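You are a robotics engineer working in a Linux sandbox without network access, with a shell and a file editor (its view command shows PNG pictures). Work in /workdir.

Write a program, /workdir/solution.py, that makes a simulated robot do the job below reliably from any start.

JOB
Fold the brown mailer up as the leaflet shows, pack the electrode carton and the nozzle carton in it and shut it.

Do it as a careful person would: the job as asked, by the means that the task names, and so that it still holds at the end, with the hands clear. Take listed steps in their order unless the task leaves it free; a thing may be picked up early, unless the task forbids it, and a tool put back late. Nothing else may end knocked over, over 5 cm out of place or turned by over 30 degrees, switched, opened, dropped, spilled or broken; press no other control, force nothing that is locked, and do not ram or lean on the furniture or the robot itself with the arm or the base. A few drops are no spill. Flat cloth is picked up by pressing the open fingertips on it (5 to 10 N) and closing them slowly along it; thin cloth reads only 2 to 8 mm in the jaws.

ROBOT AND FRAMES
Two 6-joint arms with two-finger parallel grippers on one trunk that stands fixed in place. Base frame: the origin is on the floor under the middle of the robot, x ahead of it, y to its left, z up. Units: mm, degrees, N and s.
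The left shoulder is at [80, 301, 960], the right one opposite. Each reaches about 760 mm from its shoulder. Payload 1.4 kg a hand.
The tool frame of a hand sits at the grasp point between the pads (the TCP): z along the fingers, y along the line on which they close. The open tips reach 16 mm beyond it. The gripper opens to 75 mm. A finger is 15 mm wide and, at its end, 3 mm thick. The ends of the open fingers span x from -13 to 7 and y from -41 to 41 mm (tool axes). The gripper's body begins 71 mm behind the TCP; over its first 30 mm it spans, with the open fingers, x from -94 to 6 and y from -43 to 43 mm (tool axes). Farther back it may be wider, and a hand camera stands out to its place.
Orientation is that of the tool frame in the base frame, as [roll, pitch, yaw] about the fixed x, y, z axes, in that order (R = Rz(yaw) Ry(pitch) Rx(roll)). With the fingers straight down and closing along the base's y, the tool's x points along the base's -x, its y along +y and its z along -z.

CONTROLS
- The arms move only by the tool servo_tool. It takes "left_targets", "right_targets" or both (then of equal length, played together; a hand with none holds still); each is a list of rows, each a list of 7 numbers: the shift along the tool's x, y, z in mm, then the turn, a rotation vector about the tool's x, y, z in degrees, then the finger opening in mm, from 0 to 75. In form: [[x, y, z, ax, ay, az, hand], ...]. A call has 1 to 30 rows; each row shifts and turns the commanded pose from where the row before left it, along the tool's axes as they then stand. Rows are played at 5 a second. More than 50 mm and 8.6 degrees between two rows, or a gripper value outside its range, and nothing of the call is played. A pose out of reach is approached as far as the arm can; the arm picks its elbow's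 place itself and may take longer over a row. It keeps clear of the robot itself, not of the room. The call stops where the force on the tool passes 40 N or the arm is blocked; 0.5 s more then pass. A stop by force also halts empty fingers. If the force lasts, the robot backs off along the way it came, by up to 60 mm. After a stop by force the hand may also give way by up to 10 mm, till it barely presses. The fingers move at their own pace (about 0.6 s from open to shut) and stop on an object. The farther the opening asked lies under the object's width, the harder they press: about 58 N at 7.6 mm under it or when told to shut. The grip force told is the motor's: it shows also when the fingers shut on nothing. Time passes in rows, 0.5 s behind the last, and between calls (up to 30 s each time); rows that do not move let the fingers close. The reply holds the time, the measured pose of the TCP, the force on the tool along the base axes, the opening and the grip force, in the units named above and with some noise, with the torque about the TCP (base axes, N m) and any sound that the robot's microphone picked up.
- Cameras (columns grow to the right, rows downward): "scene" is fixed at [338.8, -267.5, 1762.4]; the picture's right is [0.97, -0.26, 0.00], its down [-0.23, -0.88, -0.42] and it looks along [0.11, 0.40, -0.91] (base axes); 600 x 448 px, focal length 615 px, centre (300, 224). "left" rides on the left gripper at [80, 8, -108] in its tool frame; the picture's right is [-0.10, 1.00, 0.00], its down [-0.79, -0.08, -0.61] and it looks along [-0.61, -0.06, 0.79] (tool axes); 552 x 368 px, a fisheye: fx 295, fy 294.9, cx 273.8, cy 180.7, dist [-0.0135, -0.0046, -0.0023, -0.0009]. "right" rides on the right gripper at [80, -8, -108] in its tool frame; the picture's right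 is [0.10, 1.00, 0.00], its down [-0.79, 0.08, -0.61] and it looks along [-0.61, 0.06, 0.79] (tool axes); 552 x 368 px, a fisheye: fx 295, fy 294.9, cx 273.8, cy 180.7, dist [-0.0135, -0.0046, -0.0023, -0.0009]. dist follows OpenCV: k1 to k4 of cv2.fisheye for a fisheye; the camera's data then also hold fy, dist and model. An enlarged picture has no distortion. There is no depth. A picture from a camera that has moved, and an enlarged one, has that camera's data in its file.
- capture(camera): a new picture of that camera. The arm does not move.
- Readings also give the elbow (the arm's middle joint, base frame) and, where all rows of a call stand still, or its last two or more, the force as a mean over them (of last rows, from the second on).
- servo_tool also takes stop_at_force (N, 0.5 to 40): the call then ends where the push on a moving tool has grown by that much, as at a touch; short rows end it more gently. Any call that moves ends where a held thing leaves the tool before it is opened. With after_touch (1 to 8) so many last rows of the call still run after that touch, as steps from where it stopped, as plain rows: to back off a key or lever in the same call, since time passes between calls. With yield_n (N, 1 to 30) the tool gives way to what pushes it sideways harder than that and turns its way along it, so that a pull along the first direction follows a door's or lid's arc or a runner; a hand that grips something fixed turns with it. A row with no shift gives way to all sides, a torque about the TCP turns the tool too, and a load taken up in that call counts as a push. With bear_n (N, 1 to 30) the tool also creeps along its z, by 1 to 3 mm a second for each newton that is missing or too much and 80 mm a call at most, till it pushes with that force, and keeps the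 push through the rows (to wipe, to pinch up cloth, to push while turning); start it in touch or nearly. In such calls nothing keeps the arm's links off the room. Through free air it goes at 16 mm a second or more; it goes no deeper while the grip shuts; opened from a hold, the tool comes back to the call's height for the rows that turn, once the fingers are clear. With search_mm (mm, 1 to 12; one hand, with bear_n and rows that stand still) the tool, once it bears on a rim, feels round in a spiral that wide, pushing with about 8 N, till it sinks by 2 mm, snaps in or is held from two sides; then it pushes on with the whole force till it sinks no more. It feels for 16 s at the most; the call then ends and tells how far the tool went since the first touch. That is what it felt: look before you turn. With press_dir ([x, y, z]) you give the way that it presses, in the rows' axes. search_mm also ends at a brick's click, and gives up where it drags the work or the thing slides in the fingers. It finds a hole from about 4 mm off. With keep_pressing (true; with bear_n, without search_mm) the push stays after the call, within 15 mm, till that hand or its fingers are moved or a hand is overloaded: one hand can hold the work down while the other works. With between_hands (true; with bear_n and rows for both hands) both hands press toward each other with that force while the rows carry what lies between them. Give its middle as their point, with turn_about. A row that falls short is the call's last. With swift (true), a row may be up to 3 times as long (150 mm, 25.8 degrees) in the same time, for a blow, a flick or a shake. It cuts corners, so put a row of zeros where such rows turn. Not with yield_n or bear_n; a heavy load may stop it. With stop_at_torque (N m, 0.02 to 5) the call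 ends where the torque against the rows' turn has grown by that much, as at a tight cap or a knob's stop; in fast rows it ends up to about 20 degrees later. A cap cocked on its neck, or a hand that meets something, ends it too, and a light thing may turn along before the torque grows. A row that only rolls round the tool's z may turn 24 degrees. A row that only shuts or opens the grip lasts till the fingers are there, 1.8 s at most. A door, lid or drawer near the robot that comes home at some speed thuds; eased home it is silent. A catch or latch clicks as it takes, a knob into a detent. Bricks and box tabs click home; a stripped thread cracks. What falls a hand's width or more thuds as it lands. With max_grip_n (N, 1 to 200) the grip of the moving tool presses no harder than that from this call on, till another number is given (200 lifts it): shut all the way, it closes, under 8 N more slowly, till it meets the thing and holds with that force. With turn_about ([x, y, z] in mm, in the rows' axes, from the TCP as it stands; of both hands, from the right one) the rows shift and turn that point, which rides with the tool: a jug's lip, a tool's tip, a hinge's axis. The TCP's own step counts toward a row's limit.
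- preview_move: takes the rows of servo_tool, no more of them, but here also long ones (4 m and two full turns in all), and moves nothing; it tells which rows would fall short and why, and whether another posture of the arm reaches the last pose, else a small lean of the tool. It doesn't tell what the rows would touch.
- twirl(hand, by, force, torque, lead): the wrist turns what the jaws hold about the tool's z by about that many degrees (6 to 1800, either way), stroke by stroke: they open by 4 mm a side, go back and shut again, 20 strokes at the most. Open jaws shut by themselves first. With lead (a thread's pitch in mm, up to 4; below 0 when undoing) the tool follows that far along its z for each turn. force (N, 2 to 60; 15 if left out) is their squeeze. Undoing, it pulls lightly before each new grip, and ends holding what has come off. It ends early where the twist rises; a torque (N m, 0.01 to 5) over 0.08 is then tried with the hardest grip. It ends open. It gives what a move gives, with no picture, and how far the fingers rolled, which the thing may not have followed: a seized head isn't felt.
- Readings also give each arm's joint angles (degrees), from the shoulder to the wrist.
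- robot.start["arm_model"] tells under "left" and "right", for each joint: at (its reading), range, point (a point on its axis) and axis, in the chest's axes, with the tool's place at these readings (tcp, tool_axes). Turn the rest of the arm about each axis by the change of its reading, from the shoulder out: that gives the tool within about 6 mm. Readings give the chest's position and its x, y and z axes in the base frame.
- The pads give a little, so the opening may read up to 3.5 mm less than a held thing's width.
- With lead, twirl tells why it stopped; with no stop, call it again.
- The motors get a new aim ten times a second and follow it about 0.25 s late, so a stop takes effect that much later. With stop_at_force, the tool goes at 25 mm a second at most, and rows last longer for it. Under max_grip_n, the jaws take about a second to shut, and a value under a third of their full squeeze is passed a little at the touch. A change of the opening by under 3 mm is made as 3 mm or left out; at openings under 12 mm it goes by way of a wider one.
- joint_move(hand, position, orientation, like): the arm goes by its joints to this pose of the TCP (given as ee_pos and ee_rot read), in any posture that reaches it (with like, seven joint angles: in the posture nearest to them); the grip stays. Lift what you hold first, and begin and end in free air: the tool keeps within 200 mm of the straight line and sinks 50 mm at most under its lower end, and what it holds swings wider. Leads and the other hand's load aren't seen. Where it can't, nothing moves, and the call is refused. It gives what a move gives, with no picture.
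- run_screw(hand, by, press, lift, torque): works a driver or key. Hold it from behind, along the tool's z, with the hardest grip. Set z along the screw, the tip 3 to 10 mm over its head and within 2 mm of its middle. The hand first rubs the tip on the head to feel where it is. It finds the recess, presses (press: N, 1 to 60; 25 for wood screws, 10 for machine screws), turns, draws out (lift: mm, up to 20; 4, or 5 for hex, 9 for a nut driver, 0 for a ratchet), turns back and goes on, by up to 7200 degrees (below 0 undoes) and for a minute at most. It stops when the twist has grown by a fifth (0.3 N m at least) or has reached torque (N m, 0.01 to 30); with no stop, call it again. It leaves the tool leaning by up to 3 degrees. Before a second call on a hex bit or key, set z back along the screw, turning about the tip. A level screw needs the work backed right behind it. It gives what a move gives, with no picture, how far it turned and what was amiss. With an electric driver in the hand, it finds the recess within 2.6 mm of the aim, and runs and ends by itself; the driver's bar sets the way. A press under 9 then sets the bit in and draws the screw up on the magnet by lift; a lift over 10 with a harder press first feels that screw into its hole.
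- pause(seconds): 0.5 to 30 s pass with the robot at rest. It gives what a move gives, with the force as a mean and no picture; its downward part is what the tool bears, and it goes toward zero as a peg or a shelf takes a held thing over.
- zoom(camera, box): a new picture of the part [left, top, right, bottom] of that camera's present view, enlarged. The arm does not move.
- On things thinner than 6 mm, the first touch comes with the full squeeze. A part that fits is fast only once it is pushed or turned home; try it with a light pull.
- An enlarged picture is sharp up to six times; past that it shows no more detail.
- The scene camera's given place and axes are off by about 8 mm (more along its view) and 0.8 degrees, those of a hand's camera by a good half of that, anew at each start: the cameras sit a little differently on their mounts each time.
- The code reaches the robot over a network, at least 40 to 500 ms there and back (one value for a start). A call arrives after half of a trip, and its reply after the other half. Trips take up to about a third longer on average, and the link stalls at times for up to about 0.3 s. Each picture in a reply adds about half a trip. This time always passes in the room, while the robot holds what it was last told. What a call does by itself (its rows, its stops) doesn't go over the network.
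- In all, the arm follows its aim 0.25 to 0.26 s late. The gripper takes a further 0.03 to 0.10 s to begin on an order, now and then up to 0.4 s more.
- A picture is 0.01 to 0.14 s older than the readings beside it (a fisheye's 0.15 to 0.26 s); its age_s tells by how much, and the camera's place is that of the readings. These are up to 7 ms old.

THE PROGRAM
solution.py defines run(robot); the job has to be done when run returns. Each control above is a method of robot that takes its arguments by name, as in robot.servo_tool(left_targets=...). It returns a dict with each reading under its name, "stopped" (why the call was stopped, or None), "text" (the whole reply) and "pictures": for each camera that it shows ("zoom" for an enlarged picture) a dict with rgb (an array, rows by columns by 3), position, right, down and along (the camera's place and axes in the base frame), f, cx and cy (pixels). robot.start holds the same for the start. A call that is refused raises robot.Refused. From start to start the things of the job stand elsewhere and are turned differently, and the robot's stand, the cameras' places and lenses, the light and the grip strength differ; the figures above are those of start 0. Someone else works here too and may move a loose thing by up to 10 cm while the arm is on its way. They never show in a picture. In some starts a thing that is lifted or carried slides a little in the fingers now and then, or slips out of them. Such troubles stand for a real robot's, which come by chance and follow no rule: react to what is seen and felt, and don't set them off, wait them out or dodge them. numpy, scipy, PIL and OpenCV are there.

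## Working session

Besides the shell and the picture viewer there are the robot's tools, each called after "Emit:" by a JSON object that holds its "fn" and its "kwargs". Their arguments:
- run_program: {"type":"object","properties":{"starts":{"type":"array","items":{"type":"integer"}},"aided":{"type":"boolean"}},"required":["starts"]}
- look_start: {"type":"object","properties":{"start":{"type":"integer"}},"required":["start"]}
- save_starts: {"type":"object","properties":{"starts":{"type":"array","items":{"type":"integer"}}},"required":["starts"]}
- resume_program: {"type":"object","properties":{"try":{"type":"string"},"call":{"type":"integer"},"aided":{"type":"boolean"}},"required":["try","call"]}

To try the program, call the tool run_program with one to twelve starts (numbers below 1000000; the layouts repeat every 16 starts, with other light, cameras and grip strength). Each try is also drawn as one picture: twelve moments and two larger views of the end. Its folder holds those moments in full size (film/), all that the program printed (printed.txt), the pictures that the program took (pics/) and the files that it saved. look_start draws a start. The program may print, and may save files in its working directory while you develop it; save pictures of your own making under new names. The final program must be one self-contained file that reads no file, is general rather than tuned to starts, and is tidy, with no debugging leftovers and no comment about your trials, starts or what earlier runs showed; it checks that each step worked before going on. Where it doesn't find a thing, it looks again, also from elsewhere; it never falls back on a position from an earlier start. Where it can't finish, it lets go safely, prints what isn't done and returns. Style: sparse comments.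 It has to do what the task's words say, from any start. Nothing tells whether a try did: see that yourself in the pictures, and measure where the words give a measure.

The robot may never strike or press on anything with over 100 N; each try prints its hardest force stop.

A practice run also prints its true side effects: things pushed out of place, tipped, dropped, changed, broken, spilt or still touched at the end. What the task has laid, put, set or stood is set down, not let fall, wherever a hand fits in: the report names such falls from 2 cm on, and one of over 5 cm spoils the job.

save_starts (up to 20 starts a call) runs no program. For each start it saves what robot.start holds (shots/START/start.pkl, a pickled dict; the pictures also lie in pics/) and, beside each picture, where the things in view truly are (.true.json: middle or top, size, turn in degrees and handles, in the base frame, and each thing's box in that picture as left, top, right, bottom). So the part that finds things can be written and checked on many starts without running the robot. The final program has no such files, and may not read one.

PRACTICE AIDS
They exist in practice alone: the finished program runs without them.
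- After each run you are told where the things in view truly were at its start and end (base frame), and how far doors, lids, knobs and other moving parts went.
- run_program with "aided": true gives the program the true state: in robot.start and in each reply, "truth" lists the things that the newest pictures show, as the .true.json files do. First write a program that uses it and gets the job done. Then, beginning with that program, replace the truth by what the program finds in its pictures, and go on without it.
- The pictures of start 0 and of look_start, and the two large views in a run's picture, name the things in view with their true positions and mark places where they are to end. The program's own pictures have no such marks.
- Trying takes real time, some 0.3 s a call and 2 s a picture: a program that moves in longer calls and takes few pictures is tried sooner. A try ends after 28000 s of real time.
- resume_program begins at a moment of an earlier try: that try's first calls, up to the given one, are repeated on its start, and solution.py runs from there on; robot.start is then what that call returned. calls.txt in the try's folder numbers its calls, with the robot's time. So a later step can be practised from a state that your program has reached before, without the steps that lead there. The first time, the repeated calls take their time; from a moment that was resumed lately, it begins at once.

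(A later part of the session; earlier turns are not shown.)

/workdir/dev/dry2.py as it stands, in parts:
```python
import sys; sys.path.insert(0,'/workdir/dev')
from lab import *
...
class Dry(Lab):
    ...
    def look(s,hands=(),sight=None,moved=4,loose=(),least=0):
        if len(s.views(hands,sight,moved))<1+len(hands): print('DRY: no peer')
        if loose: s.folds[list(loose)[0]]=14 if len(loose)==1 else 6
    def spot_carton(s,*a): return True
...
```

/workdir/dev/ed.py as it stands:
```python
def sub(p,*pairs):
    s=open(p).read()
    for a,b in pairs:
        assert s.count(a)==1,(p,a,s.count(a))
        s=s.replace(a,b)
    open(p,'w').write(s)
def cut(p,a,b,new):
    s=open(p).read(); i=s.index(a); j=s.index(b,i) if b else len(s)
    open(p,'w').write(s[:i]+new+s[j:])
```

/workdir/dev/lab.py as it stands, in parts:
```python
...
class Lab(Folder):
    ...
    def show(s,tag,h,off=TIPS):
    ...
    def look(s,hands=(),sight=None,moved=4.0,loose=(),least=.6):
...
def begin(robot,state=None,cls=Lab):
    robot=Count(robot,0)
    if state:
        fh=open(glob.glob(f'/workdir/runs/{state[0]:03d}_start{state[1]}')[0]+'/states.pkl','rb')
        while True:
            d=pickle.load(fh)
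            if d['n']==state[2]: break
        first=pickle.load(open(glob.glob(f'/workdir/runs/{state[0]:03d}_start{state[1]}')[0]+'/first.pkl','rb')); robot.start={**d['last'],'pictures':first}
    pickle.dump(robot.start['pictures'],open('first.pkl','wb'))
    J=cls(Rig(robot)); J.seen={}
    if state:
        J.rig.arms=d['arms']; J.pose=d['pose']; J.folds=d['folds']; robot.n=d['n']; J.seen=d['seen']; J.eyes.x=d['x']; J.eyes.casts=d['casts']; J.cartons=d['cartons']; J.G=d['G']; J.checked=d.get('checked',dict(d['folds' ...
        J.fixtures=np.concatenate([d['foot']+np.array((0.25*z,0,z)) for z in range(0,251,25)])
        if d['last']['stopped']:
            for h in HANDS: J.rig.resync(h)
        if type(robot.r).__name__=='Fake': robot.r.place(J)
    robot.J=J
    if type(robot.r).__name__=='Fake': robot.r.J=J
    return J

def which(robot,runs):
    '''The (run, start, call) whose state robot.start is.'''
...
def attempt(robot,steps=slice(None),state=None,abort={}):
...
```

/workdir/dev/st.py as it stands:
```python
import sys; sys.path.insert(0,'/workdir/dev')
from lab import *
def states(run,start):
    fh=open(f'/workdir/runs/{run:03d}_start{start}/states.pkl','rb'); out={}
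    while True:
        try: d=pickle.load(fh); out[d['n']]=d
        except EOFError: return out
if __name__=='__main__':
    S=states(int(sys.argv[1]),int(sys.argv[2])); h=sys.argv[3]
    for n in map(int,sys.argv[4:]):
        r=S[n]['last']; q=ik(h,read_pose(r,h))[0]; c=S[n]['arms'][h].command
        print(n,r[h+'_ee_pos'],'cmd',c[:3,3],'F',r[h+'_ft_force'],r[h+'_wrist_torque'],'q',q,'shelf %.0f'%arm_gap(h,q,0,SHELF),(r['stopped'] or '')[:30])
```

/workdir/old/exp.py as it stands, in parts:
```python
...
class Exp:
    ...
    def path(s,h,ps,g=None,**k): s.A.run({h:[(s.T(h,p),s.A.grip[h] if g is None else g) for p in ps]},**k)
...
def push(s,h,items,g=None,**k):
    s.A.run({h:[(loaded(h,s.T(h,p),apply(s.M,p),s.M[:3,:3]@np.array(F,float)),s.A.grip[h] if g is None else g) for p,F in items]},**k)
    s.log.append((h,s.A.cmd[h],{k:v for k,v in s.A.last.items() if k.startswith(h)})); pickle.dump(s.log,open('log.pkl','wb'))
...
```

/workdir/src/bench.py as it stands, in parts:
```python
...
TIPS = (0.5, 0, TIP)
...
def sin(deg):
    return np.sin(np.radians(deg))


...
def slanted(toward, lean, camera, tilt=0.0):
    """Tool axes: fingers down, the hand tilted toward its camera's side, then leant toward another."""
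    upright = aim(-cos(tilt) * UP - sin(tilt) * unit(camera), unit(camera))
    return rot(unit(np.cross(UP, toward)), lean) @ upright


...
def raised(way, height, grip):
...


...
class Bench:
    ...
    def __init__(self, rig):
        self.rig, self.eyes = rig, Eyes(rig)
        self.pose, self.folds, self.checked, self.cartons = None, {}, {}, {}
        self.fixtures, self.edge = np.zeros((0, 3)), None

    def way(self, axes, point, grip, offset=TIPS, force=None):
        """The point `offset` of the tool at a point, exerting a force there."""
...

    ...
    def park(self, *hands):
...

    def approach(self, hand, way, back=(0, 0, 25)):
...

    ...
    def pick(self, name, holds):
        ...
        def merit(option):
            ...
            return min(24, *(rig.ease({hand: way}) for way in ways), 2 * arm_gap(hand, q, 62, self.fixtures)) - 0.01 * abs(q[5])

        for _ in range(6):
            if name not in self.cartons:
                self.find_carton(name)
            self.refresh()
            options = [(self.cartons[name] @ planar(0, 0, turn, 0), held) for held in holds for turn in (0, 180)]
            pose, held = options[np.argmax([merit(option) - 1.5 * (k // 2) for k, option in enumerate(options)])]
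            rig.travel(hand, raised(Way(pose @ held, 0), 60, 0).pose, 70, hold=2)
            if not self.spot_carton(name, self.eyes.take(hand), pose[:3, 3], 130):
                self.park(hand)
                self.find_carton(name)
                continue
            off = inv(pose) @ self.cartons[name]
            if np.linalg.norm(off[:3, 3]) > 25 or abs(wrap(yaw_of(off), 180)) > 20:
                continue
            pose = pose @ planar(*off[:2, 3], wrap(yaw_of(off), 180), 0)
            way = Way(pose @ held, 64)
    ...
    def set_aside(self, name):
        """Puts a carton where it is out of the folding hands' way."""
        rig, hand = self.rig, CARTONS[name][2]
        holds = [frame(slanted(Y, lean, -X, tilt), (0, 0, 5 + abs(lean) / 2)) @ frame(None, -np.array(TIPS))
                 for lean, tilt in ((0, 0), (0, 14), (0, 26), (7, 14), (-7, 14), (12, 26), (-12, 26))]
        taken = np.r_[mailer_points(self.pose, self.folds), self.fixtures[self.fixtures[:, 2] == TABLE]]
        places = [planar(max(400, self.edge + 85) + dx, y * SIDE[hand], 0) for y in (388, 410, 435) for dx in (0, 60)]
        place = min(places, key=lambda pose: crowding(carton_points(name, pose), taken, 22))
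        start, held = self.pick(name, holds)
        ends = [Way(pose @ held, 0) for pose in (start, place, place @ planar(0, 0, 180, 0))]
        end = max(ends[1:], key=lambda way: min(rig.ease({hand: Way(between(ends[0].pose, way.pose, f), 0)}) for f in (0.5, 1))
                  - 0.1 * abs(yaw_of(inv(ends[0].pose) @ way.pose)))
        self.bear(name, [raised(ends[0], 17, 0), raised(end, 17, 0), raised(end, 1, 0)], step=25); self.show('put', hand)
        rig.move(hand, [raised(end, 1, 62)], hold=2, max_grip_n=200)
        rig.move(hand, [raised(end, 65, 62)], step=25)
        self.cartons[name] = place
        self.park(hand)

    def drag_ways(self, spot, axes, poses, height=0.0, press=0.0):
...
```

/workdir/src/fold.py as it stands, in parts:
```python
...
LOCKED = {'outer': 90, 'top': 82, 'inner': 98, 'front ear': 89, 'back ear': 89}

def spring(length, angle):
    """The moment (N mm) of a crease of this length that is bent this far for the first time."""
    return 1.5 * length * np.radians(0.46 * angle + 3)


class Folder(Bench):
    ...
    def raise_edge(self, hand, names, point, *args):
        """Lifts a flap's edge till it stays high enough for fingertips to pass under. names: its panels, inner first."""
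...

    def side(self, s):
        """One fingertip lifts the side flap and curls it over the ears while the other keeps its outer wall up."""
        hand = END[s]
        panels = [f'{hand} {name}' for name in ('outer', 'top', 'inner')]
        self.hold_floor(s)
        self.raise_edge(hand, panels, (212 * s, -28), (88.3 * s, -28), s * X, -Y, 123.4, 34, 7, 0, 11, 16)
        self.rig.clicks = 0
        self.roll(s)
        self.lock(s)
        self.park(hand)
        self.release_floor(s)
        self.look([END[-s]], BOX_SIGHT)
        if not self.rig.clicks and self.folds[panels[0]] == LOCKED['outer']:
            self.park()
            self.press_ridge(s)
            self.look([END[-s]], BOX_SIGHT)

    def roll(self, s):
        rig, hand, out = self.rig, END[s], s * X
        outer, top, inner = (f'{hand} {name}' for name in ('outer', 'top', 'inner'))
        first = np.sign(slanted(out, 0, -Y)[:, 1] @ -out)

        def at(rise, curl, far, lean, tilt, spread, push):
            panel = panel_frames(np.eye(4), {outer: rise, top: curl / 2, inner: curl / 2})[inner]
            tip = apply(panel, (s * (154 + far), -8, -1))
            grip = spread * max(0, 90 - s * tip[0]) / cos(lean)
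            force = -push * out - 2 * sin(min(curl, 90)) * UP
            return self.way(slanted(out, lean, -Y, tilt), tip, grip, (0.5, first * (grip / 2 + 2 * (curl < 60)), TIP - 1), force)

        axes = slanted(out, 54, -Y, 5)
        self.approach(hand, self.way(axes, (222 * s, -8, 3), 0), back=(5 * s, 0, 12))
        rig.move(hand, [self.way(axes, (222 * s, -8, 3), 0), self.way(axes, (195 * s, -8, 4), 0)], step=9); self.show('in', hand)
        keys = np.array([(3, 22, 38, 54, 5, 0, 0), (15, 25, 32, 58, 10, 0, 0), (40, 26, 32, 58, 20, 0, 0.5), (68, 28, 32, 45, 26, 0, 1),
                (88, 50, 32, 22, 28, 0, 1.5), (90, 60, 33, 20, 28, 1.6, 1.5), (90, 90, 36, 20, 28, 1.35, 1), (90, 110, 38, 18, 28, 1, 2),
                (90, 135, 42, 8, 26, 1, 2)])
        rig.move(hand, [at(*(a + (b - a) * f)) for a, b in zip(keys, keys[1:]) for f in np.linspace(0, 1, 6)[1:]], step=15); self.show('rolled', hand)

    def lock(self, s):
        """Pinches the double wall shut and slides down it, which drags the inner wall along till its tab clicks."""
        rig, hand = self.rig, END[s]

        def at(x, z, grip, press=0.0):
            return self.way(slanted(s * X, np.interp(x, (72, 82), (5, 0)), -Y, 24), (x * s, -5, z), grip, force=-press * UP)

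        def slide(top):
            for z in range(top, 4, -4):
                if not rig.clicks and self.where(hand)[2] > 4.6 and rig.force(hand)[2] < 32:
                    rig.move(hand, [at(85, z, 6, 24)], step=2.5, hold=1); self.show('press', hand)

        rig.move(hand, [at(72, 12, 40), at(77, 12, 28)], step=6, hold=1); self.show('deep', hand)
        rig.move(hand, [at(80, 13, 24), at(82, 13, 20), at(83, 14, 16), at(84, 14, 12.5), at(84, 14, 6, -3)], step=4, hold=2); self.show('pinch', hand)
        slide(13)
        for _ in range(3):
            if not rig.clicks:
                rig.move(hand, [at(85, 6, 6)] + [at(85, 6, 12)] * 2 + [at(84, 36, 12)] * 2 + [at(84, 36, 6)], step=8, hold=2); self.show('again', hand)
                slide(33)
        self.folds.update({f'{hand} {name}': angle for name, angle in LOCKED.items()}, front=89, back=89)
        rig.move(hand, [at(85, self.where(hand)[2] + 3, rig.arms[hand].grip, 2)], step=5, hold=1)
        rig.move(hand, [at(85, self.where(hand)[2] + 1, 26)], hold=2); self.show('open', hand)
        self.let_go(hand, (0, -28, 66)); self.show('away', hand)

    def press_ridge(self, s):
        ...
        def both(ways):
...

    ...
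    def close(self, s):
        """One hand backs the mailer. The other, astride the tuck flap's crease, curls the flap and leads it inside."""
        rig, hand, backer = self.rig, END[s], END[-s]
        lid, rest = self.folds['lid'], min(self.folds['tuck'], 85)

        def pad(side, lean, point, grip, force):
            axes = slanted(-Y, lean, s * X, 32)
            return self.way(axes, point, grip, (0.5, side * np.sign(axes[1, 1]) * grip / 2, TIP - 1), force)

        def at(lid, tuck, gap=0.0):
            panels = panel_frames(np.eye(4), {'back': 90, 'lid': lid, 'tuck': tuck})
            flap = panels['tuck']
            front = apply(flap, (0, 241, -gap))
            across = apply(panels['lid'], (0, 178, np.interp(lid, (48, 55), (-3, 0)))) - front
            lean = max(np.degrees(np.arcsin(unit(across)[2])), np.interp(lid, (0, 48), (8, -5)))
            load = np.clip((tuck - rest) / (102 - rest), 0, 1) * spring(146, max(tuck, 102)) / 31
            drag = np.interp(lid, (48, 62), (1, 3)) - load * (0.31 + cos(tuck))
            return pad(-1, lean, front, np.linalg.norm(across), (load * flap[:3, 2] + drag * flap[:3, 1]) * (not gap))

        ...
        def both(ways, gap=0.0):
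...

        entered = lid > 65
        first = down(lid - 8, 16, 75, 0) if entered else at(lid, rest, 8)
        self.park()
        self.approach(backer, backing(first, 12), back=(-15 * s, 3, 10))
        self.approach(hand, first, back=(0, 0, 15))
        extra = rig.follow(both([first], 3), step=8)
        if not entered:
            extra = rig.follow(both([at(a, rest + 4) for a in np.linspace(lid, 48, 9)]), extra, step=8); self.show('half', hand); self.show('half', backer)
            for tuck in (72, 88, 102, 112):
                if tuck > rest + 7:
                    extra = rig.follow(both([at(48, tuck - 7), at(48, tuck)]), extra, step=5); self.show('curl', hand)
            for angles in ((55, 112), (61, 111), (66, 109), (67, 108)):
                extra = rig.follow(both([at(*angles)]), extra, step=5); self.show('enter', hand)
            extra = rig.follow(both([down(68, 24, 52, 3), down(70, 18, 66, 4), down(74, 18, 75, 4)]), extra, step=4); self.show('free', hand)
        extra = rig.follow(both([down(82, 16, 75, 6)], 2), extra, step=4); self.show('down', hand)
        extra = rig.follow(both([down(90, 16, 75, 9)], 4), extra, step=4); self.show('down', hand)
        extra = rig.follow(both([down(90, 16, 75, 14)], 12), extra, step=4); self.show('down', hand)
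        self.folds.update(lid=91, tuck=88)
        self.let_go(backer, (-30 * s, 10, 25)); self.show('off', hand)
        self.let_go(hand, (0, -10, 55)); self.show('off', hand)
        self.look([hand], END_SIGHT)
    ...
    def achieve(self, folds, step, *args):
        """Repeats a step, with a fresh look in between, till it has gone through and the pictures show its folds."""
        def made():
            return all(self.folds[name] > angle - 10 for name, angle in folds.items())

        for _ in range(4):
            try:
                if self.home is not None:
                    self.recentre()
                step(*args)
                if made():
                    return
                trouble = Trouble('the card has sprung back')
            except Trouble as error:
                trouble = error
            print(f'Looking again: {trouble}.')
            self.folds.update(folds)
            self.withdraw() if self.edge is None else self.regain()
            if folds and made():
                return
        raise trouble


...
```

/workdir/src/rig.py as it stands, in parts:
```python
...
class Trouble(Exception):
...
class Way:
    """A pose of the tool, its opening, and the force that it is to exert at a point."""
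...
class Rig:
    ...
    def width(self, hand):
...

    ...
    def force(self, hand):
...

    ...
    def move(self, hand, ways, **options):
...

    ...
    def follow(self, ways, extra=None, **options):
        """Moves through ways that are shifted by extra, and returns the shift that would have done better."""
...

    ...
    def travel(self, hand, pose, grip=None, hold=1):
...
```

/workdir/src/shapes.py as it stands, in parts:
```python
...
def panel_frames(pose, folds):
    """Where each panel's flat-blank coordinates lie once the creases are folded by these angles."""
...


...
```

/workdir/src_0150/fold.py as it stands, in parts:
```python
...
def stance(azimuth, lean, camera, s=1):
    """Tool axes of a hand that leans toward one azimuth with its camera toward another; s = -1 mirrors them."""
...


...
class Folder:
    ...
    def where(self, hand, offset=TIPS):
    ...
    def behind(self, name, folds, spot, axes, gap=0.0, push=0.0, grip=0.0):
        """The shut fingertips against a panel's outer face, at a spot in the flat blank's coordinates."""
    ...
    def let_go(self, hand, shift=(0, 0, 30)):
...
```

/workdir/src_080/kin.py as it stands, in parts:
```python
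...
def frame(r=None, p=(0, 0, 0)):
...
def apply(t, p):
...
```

```bash
cd /workdir; cat > /tmp/e.py <<'E'
import sys; sys.path.insert(0,'/workdir/dev')
from ed import *
sub('src/bench.py',
("""        holds = [frame(slanted(Y, lean, -X, tilt), (0, 0, 5 + abs(lean) / 2)) @ frame(None, -np.array(TIPS))
                 for lean, tilt in ((0, 0), (0, 14), (0, 26), (7, 14), (-7, 14), (12, 26), (-12, 26))]
""","""        holds = [frame(slanted(Y, lean, -X, tilt), (0, 0, 5 + abs(lean) / 2)) @ frame(None, -np.array(TIPS)) for lean, tilt in
                 ((0, 0), (0, 14), (0, -14), (0, 26), (0, -26), (7, 14), (-7, 14), (12, 26), (-12, 26), (12, -14), (-12, -14))]
"""),
("""            rig.travel(hand, raised(Way(pose @ held, 0), 60, 0).pose, 70, hold=2)
""","""            if merit((pose, held)) < 2:
                raise Trouble(f'the {name} carton is out of reach')
            rig.travel(hand, raised(Way(pose @ held, 0), 60, 0).pose, 70, hold=2)
"""),
("""        self.cartons[name] = place
""","""        self.cartons[name] = place
        self.ready.add(name)
"""),
("self.pose, self.folds, self.checked, self.cartons = None, {}, {}, {}","self.pose, self.folds, self.checked, self.cartons, self.ready = None, {}, {}, {}, set()"))
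sub('src/fold.py',
("""            self.park()
            if name == 'electrode':""","""            self.park()
            if name not in self.ready:
                self.set_aside(name)
            self.ready.remove(name)
            if name == 'electrode':"""),
("""    def lock(self, s):""",'''    def roll_again(self, s):
        """Brings a side flap that has sprung back, but is curled, between the fingers and over the ears again."""
        hand, outer = END[s], f'{END[s]} outer'
        first = np.sign(slanted(s * X, 0, -Y)[:, 1] @ (s * X))

        def at(rise, gap=0.0):
            lean, tilt, grip = (np.interp(rise, (10, 50, 90), values) for values in ((58, 52, 25), (10, 20, 28), (75, 72, 62)))
            tip = apply(panel_frames(np.eye(4), {outer: rise})[outer], (138 * s, -8, -1 - gap))
            return self.way(slanted(s * X, lean, -Y, tilt), np.maximum(tip, (-999, -999, 3)), grip, (0.5, first * grip / 2, TIP - 1), -sin(rise) * 2 * s * X)

        rise = self.folds[outer]
        self.approach(hand, at(rise, 9), back=(35 * s, 0, 18))
        self.rig.move(hand, [at(rise, 9)] + [at(a) for a in np.linspace(rise, 90, 8)], step=10, hold=1); self.show('raised', hand)
        self.roll(s, CURL[-3:])

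    def lock(self, s):'''),
("""    def roll(self, s):
        rig, hand, out""","""    def roll(self, s, keys):
        rig, hand, out"""),
("""        axes = slanted(out, 54, -Y, 5)
        self.approach(hand, self.way(axes, (222 * s, -8, 3), 0), back=(5 * s, 0, 12))
        rig.move(hand, [self.way(axes, (222 * s, -8, 3), 0), self.way(axes, (195 * s, -8, 4), 0)], step=9); self.show('in', hand)
        keys = np.array([(3, 22, 38, 54, 5, 0, 0), (15, 25, 32, 58, 10, 0, 0), (40, 26, 32, 58, 20, 0, 0.5), (68, 28, 32, 45, 26, 0, 1),
                (88, 50, 32, 22, 28, 0, 1.5), (90, 60, 33, 20, 28, 1.6, 1.5), (90, 90, 36, 20, 28, 1.35, 1), (90, 110, 38, 18, 28, 1, 2),
                (90, 135, 42, 8, 26, 1, 2)])
""",""),
("""        self.raise_edge(hand, panels, (212 * s, -28), (88.3 * s, -28), s * X, -Y, 123.4, 34, 7, 0, 11, 16)
        self.rig.clicks = 0
        self.roll(s)
""","""        self.rig.clicks = 0
        if self.folds.get(panels[1], 0) + self.folds.get(panels[2], 0) > 55:
            self.roll_again(s)
        else:
            self.raise_edge(hand, panels, (212 * s, -28), (88.3 * s, -28), s * X, -Y, 123.4, 34, 7, 0, 11, 16)
            axes = slanted(s * X, 54, -Y, 5)
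            self.approach(hand, self.way(axes, (222 * s, -8, 3), 0), back=(5 * s, 0, 12))
            self.rig.move(hand, [self.way(axes, (222 * s, -8, 3), 0), self.way(axes, (195 * s, -8, 4), 0)], step=9); self.show('in', hand)
            self.roll(s, CURL)
"""),
("""

def spring(""","""
# Rolling a side flap: its rise and curl, the fingertip's place on it, the hand's lean and tilt, the fingers' spread, their push.
CURL = np.array([(3, 22, 38, 54, 5, 0, 0), (15, 25, 32, 58, 10, 0, 0), (40, 26, 32, 58, 20, 0, 0.5), (68, 28, 32, 45, 26, 0, 1),
                 (88, 50, 32, 22, 28, 0, 1.5), (90, 60, 33, 20, 28, 1.6, 1.5), (90, 90, 36, 20, 28, 1.35, 1),
                 (90, 110, 38, 18, 28, 1, 2), (90, 135, 42, 8, 26, 1, 2)])


def spring("""))
sub('dev/lab.py',("J.home=d.get('home');","J.home=d.get('home'); J.ready=set(d['cartons']);"))
E
python3 /tmp/e.py; cat > solution.py <<'E'
import sys; sys.path.insert(0,'/workdir/dev')
from lab import *
def locktest(s):
    def go(self):
        rig, hand = self.rig, END[s]
        def at(x, z, grip, press=0.0):
            return self.way(slanted(s * X, np.interp(x, (72, 82), (5, 0)), -Y, 24), (x * s, -5, z), grip, force=-press * UP)
        self.show('start',hand)
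        rig.move(hand, [at(80, 13, 24), at(82, 13, 20), at(83, 14, 16), at(84, 14, 12.5), at(84, 14, 6, -3)], step=4, hold=2); self.show('pinch', hand)
        for g in (12,6,3):
            rig.move(hand,[at(84,14,0,-3)],hold=5,max_grip_n=g); self.show('g%d'%g,hand)
        rig.move(hand,[at(84,30,0,-3)],step=5,hold=1,max_grip_n=3); self.show('up',hand)
        for g in (5,10,16):
            rig.move(hand,[at(84,30,0)],hold=4,max_grip_n=g); self.show('g%d'%g,hand)
            rig.move(hand,[at(85,12,0,g)],step=4,hold=1); self.show('slid',hand)
            rig.move(hand,[at(84,12,0)],hold=2,max_grip_n=3); self.show('eased',hand)
            rig.move(hand,[at(84,30,0,-3)],step=5,hold=1); self.show('up',hand)
    return go
def closetest(self):
    self.achieve({'lid':91,'tuck':88},self.close,1)
def redo(self):
    print(self.folds); self.side(-1)
T={(80,63,241):locktest(-1),(80,52,297):locktest(1),(80,63,260):redo,(80,57,372):closetest}
def run(robot):
    k=which(robot,T); attempt(robot,T[k],k)
E
cat > /tmp/e.py <<'E'
import sys; sys.path.insert(0,'/workdir/dev')
from ed import *
sub('src/fold.py',
("lid, rest = self.folds['lid'], min(self.folds['tuck'], 85)","lid, rest, ahead = self.folds['lid'], 53, np.zeros(3)"),
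("np.interp(lid, (48, 55), (-3, 0))","np.interp(lid, (44, 51), (-3, 0))"),
("np.interp(lid, (0, 48), (8, -5))","np.interp(lid, (0, 44), (8, -5))"),
("np.interp(lid, (48, 62), (1, 3))","np.interp(lid, (44, 60), (1, 3))"),
("return pad(-1, lean, front, np","return pad(-1, lean, front + ahead, np"),
("np.linspace(lid, 48, 9)","np.linspace(lid, 44, 9)"),
("""            for tuck in (72, 88, 102, 112):
                if tuck > rest + 7:
                    extra = rig.follow(both([at(48, tuck - 7), at(48, tuck)]), extra, step=5); self.show('curl', hand)
            for angles in ((55, 112), (61, 111), (66, 109), (67, 108)):
""","""            for tuck in (72, 88, 102, 114):
                extra = rig.follow(both([at(44, tuck - 7), at(44, tuck)]), extra, step=5); self.show('curl', hand)
            for _ in range(3):
                self.folds.update(lid=49, tuck=108)
                pose = self.pose
                self.look(HANDS, loose={'lid': 6, 'tuck': 10}, least=0.4)
                self.pose = pose
                if self.folds['tuck'] > 109:
                    break
                ahead += min(0.55 * (117 - self.folds['tuck']), 6) * np.array([0, 0.9, -0.4])
                extra = rig.follow(both([at(44, 114)]), extra, step=4); self.show('curl', hand)
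            for angles in ((52, 114), (60, 113), (66, 111), (67, 110)):
"""))
E
python3 /tmp/e.py; python3 dev/dry2.py 1 5 8
```

```text
== start 1 edge 261 foot 696.0
laying the mailer out 140 drag {'table': -7} drag {'table': -7}
the right front ear 347 park {'limit': 4}
the left side wall 493 lock {'other': 11}
the right side wall 597 lock {'other': 11}
the left wing and the tuck flap 912 approach {'limit': 3} bend_tuck {'other': 9}
cpu 42
== start 5 edge 150 foot 549.0
laying the mailer out 148 drag {'table': -7} drag {'table': -9} drag {'table': -7} drag {'table': -9} drag {'table': -7}
the front wall 271 approach {'limit': 3}
turning the mailer 304 approach {'limit': 3}
the right back ear 328 approach {'fixture': -4} ear {'fixture': -19}
the left side wall 499 lock {'other': 11}
the right side wall 605 lock {'other': 11}
the right wing 845 wing {'fixture': 11}
the left wing and the tuck flap 920 bend_tuck {'other': 9}
cpu 46
== start 8 edge 150 foot 558.0
finding the mailer 35 sights left [True, False, True, True] sights right [True, False, True, True]
laying the mailer out 145 drag {'fixture': 12} drag {'table': -7} drag {'table': -8} drag {'table': -6}
the front wall 268 approach {'limit': 3}
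turning the mailer 301 approach {'limit': 3}
the right back ear 325 approach {'fixture': 8} ear {'fixture': 10}
the left side wall 496 lock {'other': 11}
the right side wall 602 lock {'other': 11}
packing the nozzle carton 794 park {'limit': 4}
the left wing and the tuck flap 920 bend_tuck {'other': 9}
shutting the lid 978 approach {'fixture': 9} close {'fixture': 9} close {'fixture': 11} close {'fixture': 10} close {'fixture': 9} close {'fixture': 3} let_go {'fixture': 4}
cpu 49
```

Emit:
{"fn": "resume_program", "kwargs": {"try": "runs/080_start63", "call": 241, "aided": true}}

```text
start 63: the program ran to its end; ended at 554 s after 17 calls; force stops 0; side effects: sp box is still touched; sp box left side is still touched; sp box left inner is still touched; picture: runs/081_start63/film.png
truly, at the start (base frame, mm): brown mailer middle [372.0, -27.0, 741.0], turned -117.0 degrees; electrode carton middle [434.0, 260.0, 748.0], turned 56.0 degrees; brown mailer inside top [375.0, -29.0, 743.0], turned -117.0 degrees; nozzle carton middle [359.0, -342.0, 748.0], turned -171.0 degrees; brown mailer left front ear middle [350.0, 104.0, 741.0], turned to -0.0 degrees (shut 90.0, open 0.0); brown mailer front wall middle [300.0, 9.0, 741.0], turned to 0.0 degrees (shut 90.0, open 0.0); brown mailer left outer wall middle [425.0, 78.0, 741.0], turned to -0.0 degrees (shut 90.0, open 0.0); brown mailer left wall top middle [440.0, 107.0, 741.0], turned to -0.0 degrees (shut 90.0, open 0.0); brown mailer left inner wall middle [455.0, 136.0, 741.0], turned to -0.0 degrees (shut 90.0, open 0.0); brown mailer right wall top middle [303.0, -162.0, 741.0], turned to -0.0 degrees (shut 90.0, open 0.0); brown mailer right outer wall middle [318.0, -133.0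, 741.0], turned to -0.0 degrees (shut 90.0, open 0.0); brown mailer right inner wall middle [289.0, -190.0, 741.0], turned to -0.0 degrees (shut 90.0, open 0.0); brown mailer right front ear middle [252.0, -87.0, 741.0], turned to -0.0 degrees (shut 90.0, open 0.0); brown mailer left back ear middle [491.0, 32.0, 741.0], turned to 0.0 degrees (shut 90.0, open 0.0); brown mailer right back ear middle [394.0, -159.0, 741.0], turned to 0.0 degrees (shut 90.0, open 0.0); brown mailer back wall middle [444.0, -64.0, 741.0], turned to -0.0 degrees (shut 90.0, open 0.0)
truly, at the end (base frame, mm): brown mailer middle [406.0, 2.0, 747.0], turned -88.0 degrees; electrode carton middle [414.0, 383.0, 748.0], turned 0.0 degrees; brown mailer inside top [410.0, 3.0, 749.0], turned -88.0 degrees; nozzle carton middle [410.0, -389.0, 748.0], turned 180.0 degrees; brown mailer left outer wall middle [403.0, 89.0, 783.0], turned to 90.1 degrees (shut 90.0, open 0.0); brown mailer left inner wall middle [403.0, 82.0, 786.0], turned to 113.7 degrees (shut 90.0, open 0.0); brown mailer left front ear middle [371.0, 84.0, 783.0], turned to 89.6 degrees (shut 90.0, open 0.0); brown mailer left wall top middle [403.0, 83.0, 813.0], turned to 66.2 degrees (shut 90.0, open 0.0); brown mailer left back ear middle [436.0, 87.0, 784.0], turned to 89.6 degrees (shut 90.0, open 0.0); brown mailer right front ear middle [378.0, -87.0, 771.0], turned to 86.8 degrees (shut 90.0, open 0.0); brown mailer right back ear middle [443.0, -85.0, 772.0], turned to 83.7 degrees (shut 90.0, open 0.0); brown mailer front wall middle [352.0, -2.0, 776.0], turned to 84.8 degrees (shut 90.0, open 0.0); brown mailer right outer wall middle [411.0, -115.0, 742.0], turned to 4.6 degrees (shut 90.0, open 0.0);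 brown mailer back wall middle [462.0, 3.0, 777.0], turned to 81.7 degrees (shut 90.0, open 0.0); brown mailer right wall top middle [412.0, -148.0, 742.0], turned to 0.3 degrees (shut 90.0, open 0.0); brown mailer left lid wing middle [476.0, 97.0, 860.0], turned to 0.3 degrees (shut 90.0, open 0.0)
truly, parts that move: brown mailer left front ear turns from 90 (shut) to 0 (open) degrees: -0 at the start, -70.9 to 148.2 on the way, 89.6 at the end; brown mailer front wall turns from 90 (shut) to 0 (open) degrees: 0 at the start, 0 to 158.8 on the way, 84.8 at the end; brown mailer left outer wall turns from 90 (shut) to 0 (open) degrees: -0 at the start, -0.1 to 90.4 on the way, 90.1 at the end; brown mailer left wall top turns from 90 (shut) to 0 (open) degrees: -0 at the start, -0 to 72.9 on the way, 66.2 at the end; brown mailer left inner wall turns from 90 (shut) to 0 (open) degrees: -0 at the start, -0 to 116 on the way, 113.7 at the end; brown mailer right wall top turns from 90 (shut) to 0 (open) degrees: -0 at the start, -0 to 0.5 on the way, 0.3 at the end; brown mailer right outer wall turns from 90 (shut) to 0 (open) degrees: -0 at the start, -0 to 4.7 on the way, 4.6 at the end; brown mailer right inner wall turns from 90 (shut) to 0 (open) degrees: -0 at the start, -0 to -0 on the way, -0 at the end
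done 258 553
ABORTS []
241 start l [-76  -2  13] [0 1 1] g27.6/0  Linner=93.1 Louter=88.6 Ltop=67.7
INTERRUPTED None [('left hand out of reach, approached as far as the arm can', 'row 5 (row 5: the arm would meet the other arm; short by 4.0 mm and 1.0 degrees)')]
242 pinch l [-81  -1   5] [-1 -2  6] g24.8/0  Linner=96.1 Ltop=71.3
243 g12 l [-86  -2  14] [0 0 0] g9.1/13  Louter=90.3 Linner=111.0 Ltop=69.1 back=81.5
244 g6 l [-85  -2  14] [-1 -1  0] g9.1/8  
245 g3 l [-85  -2  14] [1 1 0] g9.1/5  
246 up l [-85  -3  26] [ 1  0 -8] g9.8/7 -1,-1/1/4 Linner=113.1 Ltop=66.8 Router=4.2
247 g5 l [-86  -4  25] [ 2  3 -7] g9.8/6 -1,-1/1/3 
248 slid l [-88  -6  10] [-1  0  8] g9.4/4 -2,-1/1/0 Router=0.9
249 eased l [-87  -6  11] [-2 -3  2] g9.4/4  
250 up l [-86  -4  25] [  2   2 -10] g9.8/6 -2,-1/1/4 Linner=114.3 Ltop=65.6 Router=4.3
251 g10 l [-86  -5  25] [ 2  2 -8] g9.8/6  
252 slid l [-89  -8   8] [ 0 -2 14] g9.4/9 -3,-2/2/0 Router=0.9
253 eased l [-88  -6   9] [-2 -2  0] g9.4/6  
254 up l [-87  -5  25] [  2   1 -11] g10.1/6 -3,-1/2/4 Linner=115.8 Ltop=64.0 Router=4.7
255 g16 l [-87  -7  24] [ 3  3 -9] g9.4/14 -4,-2/2/4 
256 slid l [-91 -10   5] [-1 -3 22] g9.1/15 -5,-2/3/0 Linner=110.5 Ltop=69.6 Router=0.9
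257 eased l [-89  -8   7] [ 0 -1 -2] g9.8/5 -5,-2/2/0 Linner=107.2 Ltop=72.9
258 up l [-88  -6  24] [ 3  3 -8] g10.1/4 -4,-2/2/4 Linner=113.6 Ltop=66.3 Router=4.7
```

Emit:
{"fn": "resume_program", "kwargs": {"try": "runs/080_start57", "call": 372, "aided": true}}

```text
start 57: the program ran to its end; ended at 938 s after 33 calls; force stops 1, the hardest at 40 N; side effects: none; picture: runs/082_start57/film.png
truly, at the start (base frame, mm): brown mailer middle [399.0, -125.0, 741.0], turned -9.0 degrees; electrode carton middle [424.0, 269.0, 748.0], turned 83.0 degrees; brown mailer inside top [400.0, -121.0, 743.0], turned -9.0 degrees; nozzle carton middle [288.0, -336.0, 748.0], turned -141.0 degrees; brown mailer left lid wing middle [327.0, 49.0, 741.0], turned to 0.0 degrees (shut 90.0, open 0.0); brown mailer front wall middle [386.0, -204.0, 741.0], turned to 0.0 degrees (shut 90.0, open 0.0); brown mailer tuck flap middle [436.0, 109.0, 741.0], turned to -0.0 degrees (shut 90.0, open 0.0); brown mailer lid middle [424.0, 34.0, 741.0], turned to -0.0 degrees (shut 90.0, open 0.0); brown mailer left back ear middle [305.0, -29.0, 741.0], turned to 0.0 degrees (shut 90.0, open 0.0); brown mailer right front ear middle [493.0, -220.0, 741.0], turned to -0.0 degrees (shut 90.0, open 0.0); brown mailer left front ear middle [281.0, -187.0, 741.0], turned to -0.0 degrees (shut 90.0, open 0.0); brown mailer back wall middle [412.0, -45.0, 741.0], turned to -0.0 degrees (shut 90.0, open 0.0); brown mailer left outer wall middle [282.0, -106.0, 741.0], turned to -0.0 degrees (shut 90.0, open 0.0); brown mailer left wall top middle [250.0, -101.0, 741.0], turned to -0.0 degrees (shut 90.0, open 0.0); brown mailer right lid wing middle [521.0, 19.0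, 741.0], turned to 0.0 degrees (shut 90.0, open 0.0); brown mailer right outer wall middle [516.0, -143.0, 741.0], turned to -0.0 degrees (shut 90.0, open 0.0)
truly, at the end (base frame, mm): brown mailer middle [411.0, -2.0, 741.0], turned -90.0 degrees; brown mailer right wall top middle [412.0, -87.0, 801.0], turned to 80.3 degrees (shut 90.0, open 0.0); brown mailer right outer wall middle [412.0, -90.0, 771.0], turned to 89.6 degrees (shut 90.0, open 0.0); brown mailer right front ear middle [383.0, -87.0, 770.0], turned to 89.4 degrees (shut 90.0, open 0.0); brown mailer right inner wall middle [412.0, -83.0, 773.0], turned to 98.9 degrees (shut 90.0, open 0.0); brown mailer right lid wing middle [413.0, -77.0, 777.0], turned to 92.7 degrees (shut 90.0, open 0.0); brown mailer lid middle [412.0, -2.0, 798.0], turned to 91.5 degrees (shut 90.0, open 0.0); brown mailer tuck flap middle [362.0, -2.0, 770.0], turned to 88.0 degrees (shut 90.0, open 0.0); brown mailer front wall middle [359.0, -2.0, 771.0], turned to 89.2 degrees (shut 90.0, open 0.0); brown mailer back wall middle [462.0, -1.0, 771.0], turned to 91.2 degrees (shut 90.0, open 0.0); brown mailer left lid wing middle [412.0, 76.0, 777.0], turned to 89.8 degrees (shut 90.0, open 0.0); brown mailer left wall top middle [411.0, 84.0, 801.0], turned to 83.4 degrees (shut 90.0, open 0.0); brown mailer left inner wall middle [411.0, 80.0, 773.0], turned to 95.8 degrees (shut 90.0, open 0.0); brown mailer left front ear middle [381.0, 83.0, 770.0], turned to 89.4 degrees (shut 90.0, open 0.0); brown mailer left outer wall middle [411.0, 87.0, 771.0], turned to 89.6 degrees (shut 90.0, open 0.0); mailer leaflet middle [766.0, -150.0, 873.0], turned -97.0 degrees
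truly, parts that move: brown mailer left lid wing turns from 90 (shut) to 0 (open) degrees: 0 at the start, 0 to 152 on the way, 89.8 at the end; brown mailer front wall turns from 90 (shut) to 0 (open) degrees: 0 at the start, 0 to 159.5 on the way, 89.2 at the end; brown mailer tuck flap turns from 90 (shut) to 0 (open) degrees: -0 at the start, -3.4 to 117.6 on the way, 88 at the end; brown mailer lid turns from 90 (shut) to 0 (open) degrees: -0 at the start, -27.4 to 91.5 on the way, 91.5 at the end; brown mailer left back ear turns from 90 (shut) to 0 (open) degrees: 0 at the start, -75.4 to 152.6 on the way, 89.5 at the end; brown mailer right front ear turns from 90 (shut) to 0 (open) degrees: -0 at the start, -73.3 to 140.2 on the way, 89.4 at the end; brown mailer left front ear turns from 90 (shut) to 0 (open) degrees: -0 at the start, -73.3 to 148.2 on the way, 89.4 at the end; brown mailer back wall turns from 90 (shut) to 0 (open) degrees: -0 at the start, -0.1 to 160.2 on the way, 91.2 at the end
done 405 938
ABORTS []
379 half r [  0 -17 121] [1 0 1] g58.1/0 -2,0/0/0 back=91.3 tuck=55.1 lid=49.6
379 half l [ 0 58 43] [ 0  2 -2] g0.0/39  
380 curl r [  1 -18 115] [-1  2  4] g55.1/0 -2,1/0/0 tuck=61.8 lid=52.1
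381 curl r [  2 -19 111] [-1  0  3] g49.6/0 -2,2/0/0 tuck=69.3 lid=54.0
382 curl r [  2 -18 108] [ 1 -3  3] g44.0/1  tuck=85.8 lid=55.3
383 curl r [  1 -16 105] [ 0 -3  3] g38.9/2 -2,5/0/0 tuck=97.4 lid=57.0
386 LOOK close 3 sup 0.77/346 err 0.4,-1.5/-0.8 tuck=97(+3) lid=57 Lwing=90 t 903
387 curl r [  1 -10 104] [ 2 -9  4] g39.2/2  back=90.2 tuck=111.0
390 LOOK close 3 sup 0.78/401 err 1.0,0.4/-0.4 tuck=111(+3) lid=57 t 906
391 enter r [  0 -15  89] [ 0 -7  2] g36.6/3 -2,6/0/0 tuck=116.9 lid=67.0
392 enter r [  0 -18  80] [-1 -4  1] g36.6/2  lid=74.2
393 enter r [ -1 -18  74] [ 0 -6  2] g36.6/2 -3,6/0/0 lid=78.8
394 enter r [  0 -18  74] [ 1 -5  2] g40.0/1  
395 free r [ -1 -42  72] [1 1 1] g75.1/0 -3,3/1/0 tuck=103.1 lid=70.5
396 down r [ -2 -45  63] [1 0 2] g75.1/0  tuck=98.7 back=91.2 lid=79.4
397 down r [  1 -53  49] [0 1 3] g75.1/0 -2,2/1/0 tuck=88.3 lid=91.4
398 down r [  2 -54  48] [0 1 6] g75.1/0  
399 off r [  2 -54  48] [0 1 7] g75.1/0  
400 off r [  0 -59  95] [ 1 -1 -2] g74.7/0 -3,2/1/0 
405 LOOK close 2 sup 0.92/649 err 1.2,0.5/-0.3 lid=92(-4) tuck=88 t 938
```

```bash
cd /workdir; cat > dev/locks.py <<'E'
import sys; sys.path.insert(0,'/workdir/dev')
from st import *
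import re
for d in sorted(glob.glob('/workdir/runs/*_start*')):
    run,st=map(int,re.findall(r'(\d+)_start(\d+)',d)[0])
    if run<int(sys.argv[1]) or not os.path.exists(d+'/states.pkl') or not os.path.exists(d+'/log.txt'): continue
    L=[l.split() for l in open(d+'/log.txt') if re.match(r'\d+ (rolled|deep|pinch|press|again|open) ',l)]
    if not L: continue
    S=states(run,st); out=None
    for l in L:
        s=S.get(int(l[0]))
        if not s: continue
        A=angles(s['last']['truth']); h='left' if l[2]=='l' else 'right'; g=lambda k:A.get(k,-1)
        if l[1]=='rolled': out=['%d %d %s f%.0f b%.0f %.0f/%.0f'%(run,st,l[2],g('front'),g('back'),g(h+' top'),g(h+' inner'))]
        elif out is None: continue
        elif l[1]=='deep': out.append('d%.0f/%.0f'%(g(h+' top'),g(h+' inner')))
        elif l[1]=='open': print(*out); out=None
        else: out.append({'pinch':'P%d:'%s['last'][h+'_grasp_force'],'press':'','again':'A'}[l[1]]+'%.0f'%g(h+' top')+'!'*('click' in str(s['last'].get('heard'))))
E
python3 dev/locks.py 70 | cut -c1-110
```

```text
76 28 l f84 b83 87/46 d90/58 P8:87 P22:69 77 84!
76 28 r f89 b89 99/33 d99/59 P9:91 P14:74 P33:70 72 74 P23:77 79 82!
76 32 l f85 b84 92/43 d92/69 P8:82 P32:72 75 79 P30:80
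76 32 r f89 b89 99/33 d97/62 P10:90 P19:69 82!
76 33 l f84 b81 70/65 d71/89 P32:69 69 70 P33:70 70 70 P18:67 69 71
76 33 r f84 b84 91/42 d91/68 P8:85 P23:70 85!
76 37 l f85 b82 80/55 d85/77 P12:69 80!
76 37 r f89 b89 99/33 d98/62 P8:92 P18:71 82!
76 40 l f85 b83 89/46 d90/70 P35:73 74 76 P35:77 78 79 P30:80!
76 40 r f89 b89 100/33 d99/59 P11:91 P22:70 82!
76 41 l f83 b83 88/44 d89/70 P9:82 P20:69 78 84!
76 41 r f89 b89 99/32 d98/61 P9:93 P14:70 P29:70 72 75 P21:79 81!
78 33 r f89 b89 99/32 d99/59 P24:69 81!
79 48 r f89 b89 100/35 d89/70 P21:70 81!
79 50 l f84 b83 89/44 d90/70 P26:68 76 84!
79 50 r f89 b88 100/34 d99/59 P32:69 73 80!
80 49 l f85 b87 130/30 d146/32 P0:138 135 A120 79 79 79 79 A79 79 79 79 79 A79 79 79 79 79
80 49 l f80 b86 78/24 d78/24 P0:78 78 A78 78 78 78 78 A78 78 78 78 78 A78 78 78 78 78
80 49 l f92 b86 77/24 d77/24 P0:77 77 A77 77 77 77 77 A77 77 77 77 77 77 A77 77 77 77 77 77
80 51 l f85 b83 89/46 d91/68 P35:69 71 72 A76 83!
80 51 r f89 b89 99/32 d99/59 P37:69 72 74 A79 94!
80 52 l f85 b84 91/43 d93/67 P29:69 71 77 A80 80!
80 52 r f89 b89 99/33 d99/59 P38:68 70 71 A78 78 80
80 54 r f88 b89 99/34 d99/59 P35:69 70 72 A80!
80 55 l f84 b88 72/91 d82/101 P0:80 91 91 A85 83 79 79 79 78 A52 52 52 52 52 52 A52 52 52 52 52 52
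80 55 l f82 b74 51/58 d51/58 P0:51 51 A51 51 51 51 51 51 51 A51 51 51 51 51 51 A51 51 51 51 51 51 51
80 55 l f85 b75 51/58 d51/58 P0:51 51 A51 51 51 51 51 51 A51 51 51 51 51 51 A51 51 51 51 51 51
80 56 l f85 b84 92/45 d82/79 P29:69 71 74 A77 78 80!
80 56 r f89 b89 99/35 d99/60 P40:69 70 71 A76 76 78
80 57 l f85 b83 88/47 d90/69 P25:68 72 83!
80 57 r f88 b89 100/37 d99/60 P31:70 73 A80!
80 58 l f84 b84 91/44 d92/69 P29:71 74 80!
80 58 r f89 b89 100/32 d99/60 P30:70 74 81!
80 59 l f86 b84 91/46 d92/68 P25:68 79 A80!
80 59 r f89 b89 99/33 d99/59 P39:69 71 73 A78 86!
80 60 r f89 b89 98/32 d99/59 P30:69 73 81!
80 63 l f85 b87 82/78 d86/91 P0:86 99 99 99 A54 54 54 54 54 54 54 A54 54 54 54 54 54 A54 54 54 54 54 54
80 63 l f84 b74 46/41 d46/41 P0:46 46 A46 46 46 46 46 46 A46 46 46 46 46 46 A46 46 46 46 46 46
```

```bash
cd /workdir; cat > /tmp/b.py <<'E'
import sys; sys.path.insert(0,'/workdir/dev')
from st import *
import re
for st in (63,52,60):
    S=states(80,st); L={}
    for l in open(f'/workdir/runs/080_start{st}/log.txt'):
        m=re.match(r'(\d+) (\w+)',l)
        if m: L[int(m[1])]=m[2]
        m=re.match(r'== (\d+) .* (\d+)$',l)
        if m: L[int(m[2])+1]='|S'+m[1]
    prev=(0,0); out=[]
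    for n,s in S.items():
        A=angles(s['last'].get('truth',[])); v=(A.get('front',prev[0]),A.get('back',prev[1]))
        if n in L and L[n][0]=='|': out.append(L[n])
        if max(v)>60 and np.abs(np.subtract(v,prev)).max()>1: out.append('%s%d:%.0f/%.0f'%(L.get(n,''),n,*v)); prev=v
        if L.get(n)=='rolled': break
    print(st,*out); print()
E
python3 /tmp/b.py
```

```text
63 |S0 |S1 |S2 |S4 |S5 arc152:16/80 top154:16/152 155:16/159 off156:16/93 |S6 hold164:16/86 top168:151/86 169:159/86 off170:93/86 |S7 pinch181:99/85 carried182:98/85 184:99/85 set185:93/85 |S8 197:93/81 |S9 204:84/81 |S10 |S11 |S12

52 |S0 |S1 |S2 |S4 |S5 arc152:16/66 top154:16/153 156:16/110 158:16/98 159:16/82 arc177:16/92 deep178:16/82 top179:16/160 off181:16/97 |S6 hold189:16/84 top192:151/84 193:159/84 off194:94/84 |S7 pinch205:98/84 carried206:97/84 set208:94/84 |S8 |S9 227:84/83 |S10 |S11 246:85/83 |S12

60 |S0 |S1 |S2 |S4 |S5 arc181:15/68 top183:15/150 184:15/159 off185:15/94 |S6 hold193:15/84 in195:16/84 top196:150/84 197:159/84 off198:94/84 |S7 pinch209:99/83 set212:94/83 |S8 224:94/81 |S9 231:84/81 |S10 |S11 |S12
```

```bash
cd /workdir; cat > /tmp/e.py <<'E'
import sys; sys.path.insert(0,'/workdir/dev')
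from ed import *
cut('src/fold.py',"        def slide(top):","        self.folds.update({f'{hand} {name}': angle for name, angle in LOCKED.items()}, front=89",
"""        rig.move(hand, [at(72, 12, 40), at(77, 12, 28)], step=6, hold=1); self.show('deep', hand)
        rig.move(hand, [at(80, 13, 24), at(82, 13, 20), at(83, 14, 16), at(84, 14, 12.5)], step=4)
        for top in (14, 32, 32):
            if top > 14:
                rig.move(hand, [at(85, 6, 0)] + [at(85, 6, 12)] * 2 + [at(84, top, 12)], step=8); self.show('again', hand)
            rig.move(hand, [at(84, top, 0, -3)], hold=5, max_grip_n=21); self.show('pinch', hand)
            for z in range(top - 1, 4, -4):
                if not rig.clicks and rig.width(hand) > 7.4 and self.where(hand)[2] > 4.6 and rig.force(hand)[2] < 31:
                    rig.move(hand, [at(85, z, 0, 22)], step=2.5, hold=1); self.show('press', hand)
            if rig.clicks or rig.width(hand) < 7.4:
                break
""")
sub('src/fold.py',
("rig.move(hand, [at(85, self.where(hand)[2] + 1, 26)], hold=2)","rig.move(hand, [at(85, self.where(hand)[2] + 1, 26)], hold=2, max_grip_n=200)"),
("""    def side(self, s):
""",'''    def square_up(self, s):
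        """Sets the back wall upright: while it leans out, its ear stands too high for the side flap to curl over it."""
        def at(gap, push=0.0):
            return self.behind('back', {'back': 90}, (60 * s, 96), stance(12, 60, 265, s), gap, push)

        self.approach(END[s], at(18), back=(15 * s, 3, 10))
        self.rig.move(END[s], [at(18), at(0, 4)], step=8, hold=3); self.show('square', END[s])
        self.rig.move(END[s], [at(14)]); self.show('squared', END[s])
        self.folds['back'] = 89
        self.let_go(END[s], (30 * s, 5, 20))

    def side(self, s):
'''),
("""        self.rig.clicks = 0
""","""        if self.folds['back'] < 88:
            self.square_up(s)
        self.rig.clicks = 0
"""),
("""            for angles in ((52, 114), (60, 113), (66, 111), (67, 110)):
                extra = rig.follow(both([at(*angles)]), extra, step=5)""","""            early = np.clip(self.folds['lid'] - 52, 0, 8)
            for lid, tuck in ((52, 114), (60, 113), (66, 111), (67, 110)):
                extra = rig.follow(both([at(lid - early, tuck)]), extra, step=5)"""),
("""                if self.home is not None:
""","""                if self.home is not None and self.folds['lid'] < 20:
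"""))
E
python3 /tmp/e.py; sed -i 's/        if loose: s.folds\[list(loose)\[0\]\]=14 if len(loose)==1 else 6/        if "tuck" in loose and len(loose)==2: s.folds.update(tuck=105)\n        elif loose: s.folds[list(loose)[0]]=14 if len(loose)==1 else 6/' dev/dry2.py; cat dev/dry.py | head -60; python3 dev/dry2.py 5 8
```

```text
import sys,pickle,importlib.util,os,time
sys.path.insert(0,'/workdir/src')
from rig import *
class Fake:
    class Refused(Exception): pass
    J=None
    def __init__(s,start):
        s.start=pickle.load(open(f'/workdir/shots/{start}/start.pkl','rb')); s.start['truth']=[]
        s.g={h:75 for h in HANDS}; s.T={h:frame(FINGERS_DOWN,(260,480*SIDE[h],980)) for h in HANDS}; s.t=0; s.n=0; s.start.update({k:v for k,v in s.reply().items() if k!='pictures'})
    def place(s,J):
        for h in HANDS: s.T[h]=J.rig.arms[h].command; s.g[h]=J.rig.arms[h].grip
        J.rig.last=s.reply()
    def reply(s):
        r={'stopped':None,'text':'','t':s.t,'truth':[],'pictures':{}}; s.n+=1
        for h in HANDS:
            r[h+'_ee_pos']=s.T[h][:3,3]; r[h+'_ee_rot']=Ro.from_matrix(s.T[h][:3,:3]).as_euler('xyz',degrees=True)
            r[h+'_mean force']=r[h+'_ft_force']=r[h+'_wrist_torque']=[0,0,0]; r[h+'_grip_width']=s.g[h]+4*(20<s.g[h]<65); r[h+'_grasp_force']=0
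        return r
    def servo_tool(s,left_targets=None,right_targets=None,**k):
        rows={'left':left_targets,'right':right_targets}; worst={}
        for i in range(len(left_targets or right_targets)):
            s.t+=.2
            for h in HANDS:
                if rows[h]:
                    row=np.array(rows[h][i]); assert np.linalg.norm(row[:3])<=50 and np.linalg.norm(row[3:6])<=8.6
                    s.T[h]=s.T[h]@twist(row[:6]); s.g[h]=row[6]; q,m=ik(h,s.T[h]); o=OTHER[h]
                    for k,v,lim in (('limit',m,4),('other',arm_gap(h,q,s.g[h],arm_points(o,ik(o,s.T[o])[0],s.g[o])),12),('shelf',arm_gap(h,q,s.g[h],SHELF),14),('table',height_over_table(h,q,s.g[h]),-6)):
                        if v<lim: worst[k]=min(worst.get(k,99),round(v))
                    if s.J is not None and len(s.J.fixtures):
                        v=arm_gap(h,q,s.g[h],s.J.fixtures)
                        if v<12: worst['fixture']=min(worst.get('fixture',99),round(v))
        s.t+=.7
        if worst: print('DRY:',next(f.name for f in __import__('traceback').extract_stack()[::-1] if f.filename.endswith(('fold.py','bench.py'))),worst)
        return s.reply()
    def pause(s,seconds): s.t+=seconds; return s.reply()
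    def capture(s,camera): s.n+=1; return {'pictures':{camera:s.start['pictures'][camera]}}
    def zoom(s,camera,box): s.n+=1; return {'pictures':{'zoom':s.start['pictures'][camera]}}
_jf=Arm.joints_for
if __name__=='__main__':
    Arm.joints_for=lambda s,w:_jf(s,Way(w.pose,w.grip))
    spec=importlib.util.spec_from_file_location('sol','/workdir/solution.py'); m=importlib.util.module_from_spec(spec); spec.loader.exec_module(m)
    os.chdir('/tmp'); f=Fake(int(sys.argv[1])); t=time.time(); m.run(f); print('calls',f.n,'time',round(f.t),'cpu',round(time.time()-t))
== start 5 edge 150 foot 549.0
laying the mailer out 148 drag {'table': -7} drag {'table': -9} drag {'table': -7} drag {'table': -9} drag {'table': -7}
the front wall 271 approach {'limit': 3}
turning the mailer 304 approach {'limit': 3}
the right back ear 328 approach {'fixture': -4} ear {'fixture': -19}
the left side wall 464 lock {'other': 11}
the right side wall 527 lock {'other': 11}
the right wing 765 wing {'fixture': 11}
the left wing and the tuck flap 842 bend_tuck {'other': 9}
cpu 41
== start 8 edge 150 foot 558.0
finding the mailer 35 sights left [True, False, True, True] sights right [True, False, True, True]
laying the mailer out 145 drag {'fixture': 12} drag {'table': -7} drag {'table': -8} drag {'table': -6}
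the front wall 268 approach {'limit': 3}
turning the mailer 301 approach {'limit': 3}
the right back ear 325 approach {'fixture': 8} ear {'fixture': 10}
the left side wall 462 approach {'fixture': 0} square_up {'fixture': 0} square_up {'fixture': 6} let_go {'fixture': 4} lock {'other': 11}
the right side wall 524 lock {'other': 11}
the left wing and the tuck flap 839 bend_tuck {'other': 9}
shutting the lid 897 approach {'fixture': 9} close {'fixture': 9} close {'fixture': 11} close {'fixture': 10} close {'fixture': 9} close {'fixture': 3} let_go {'fixture': 4}
cpu 44
```

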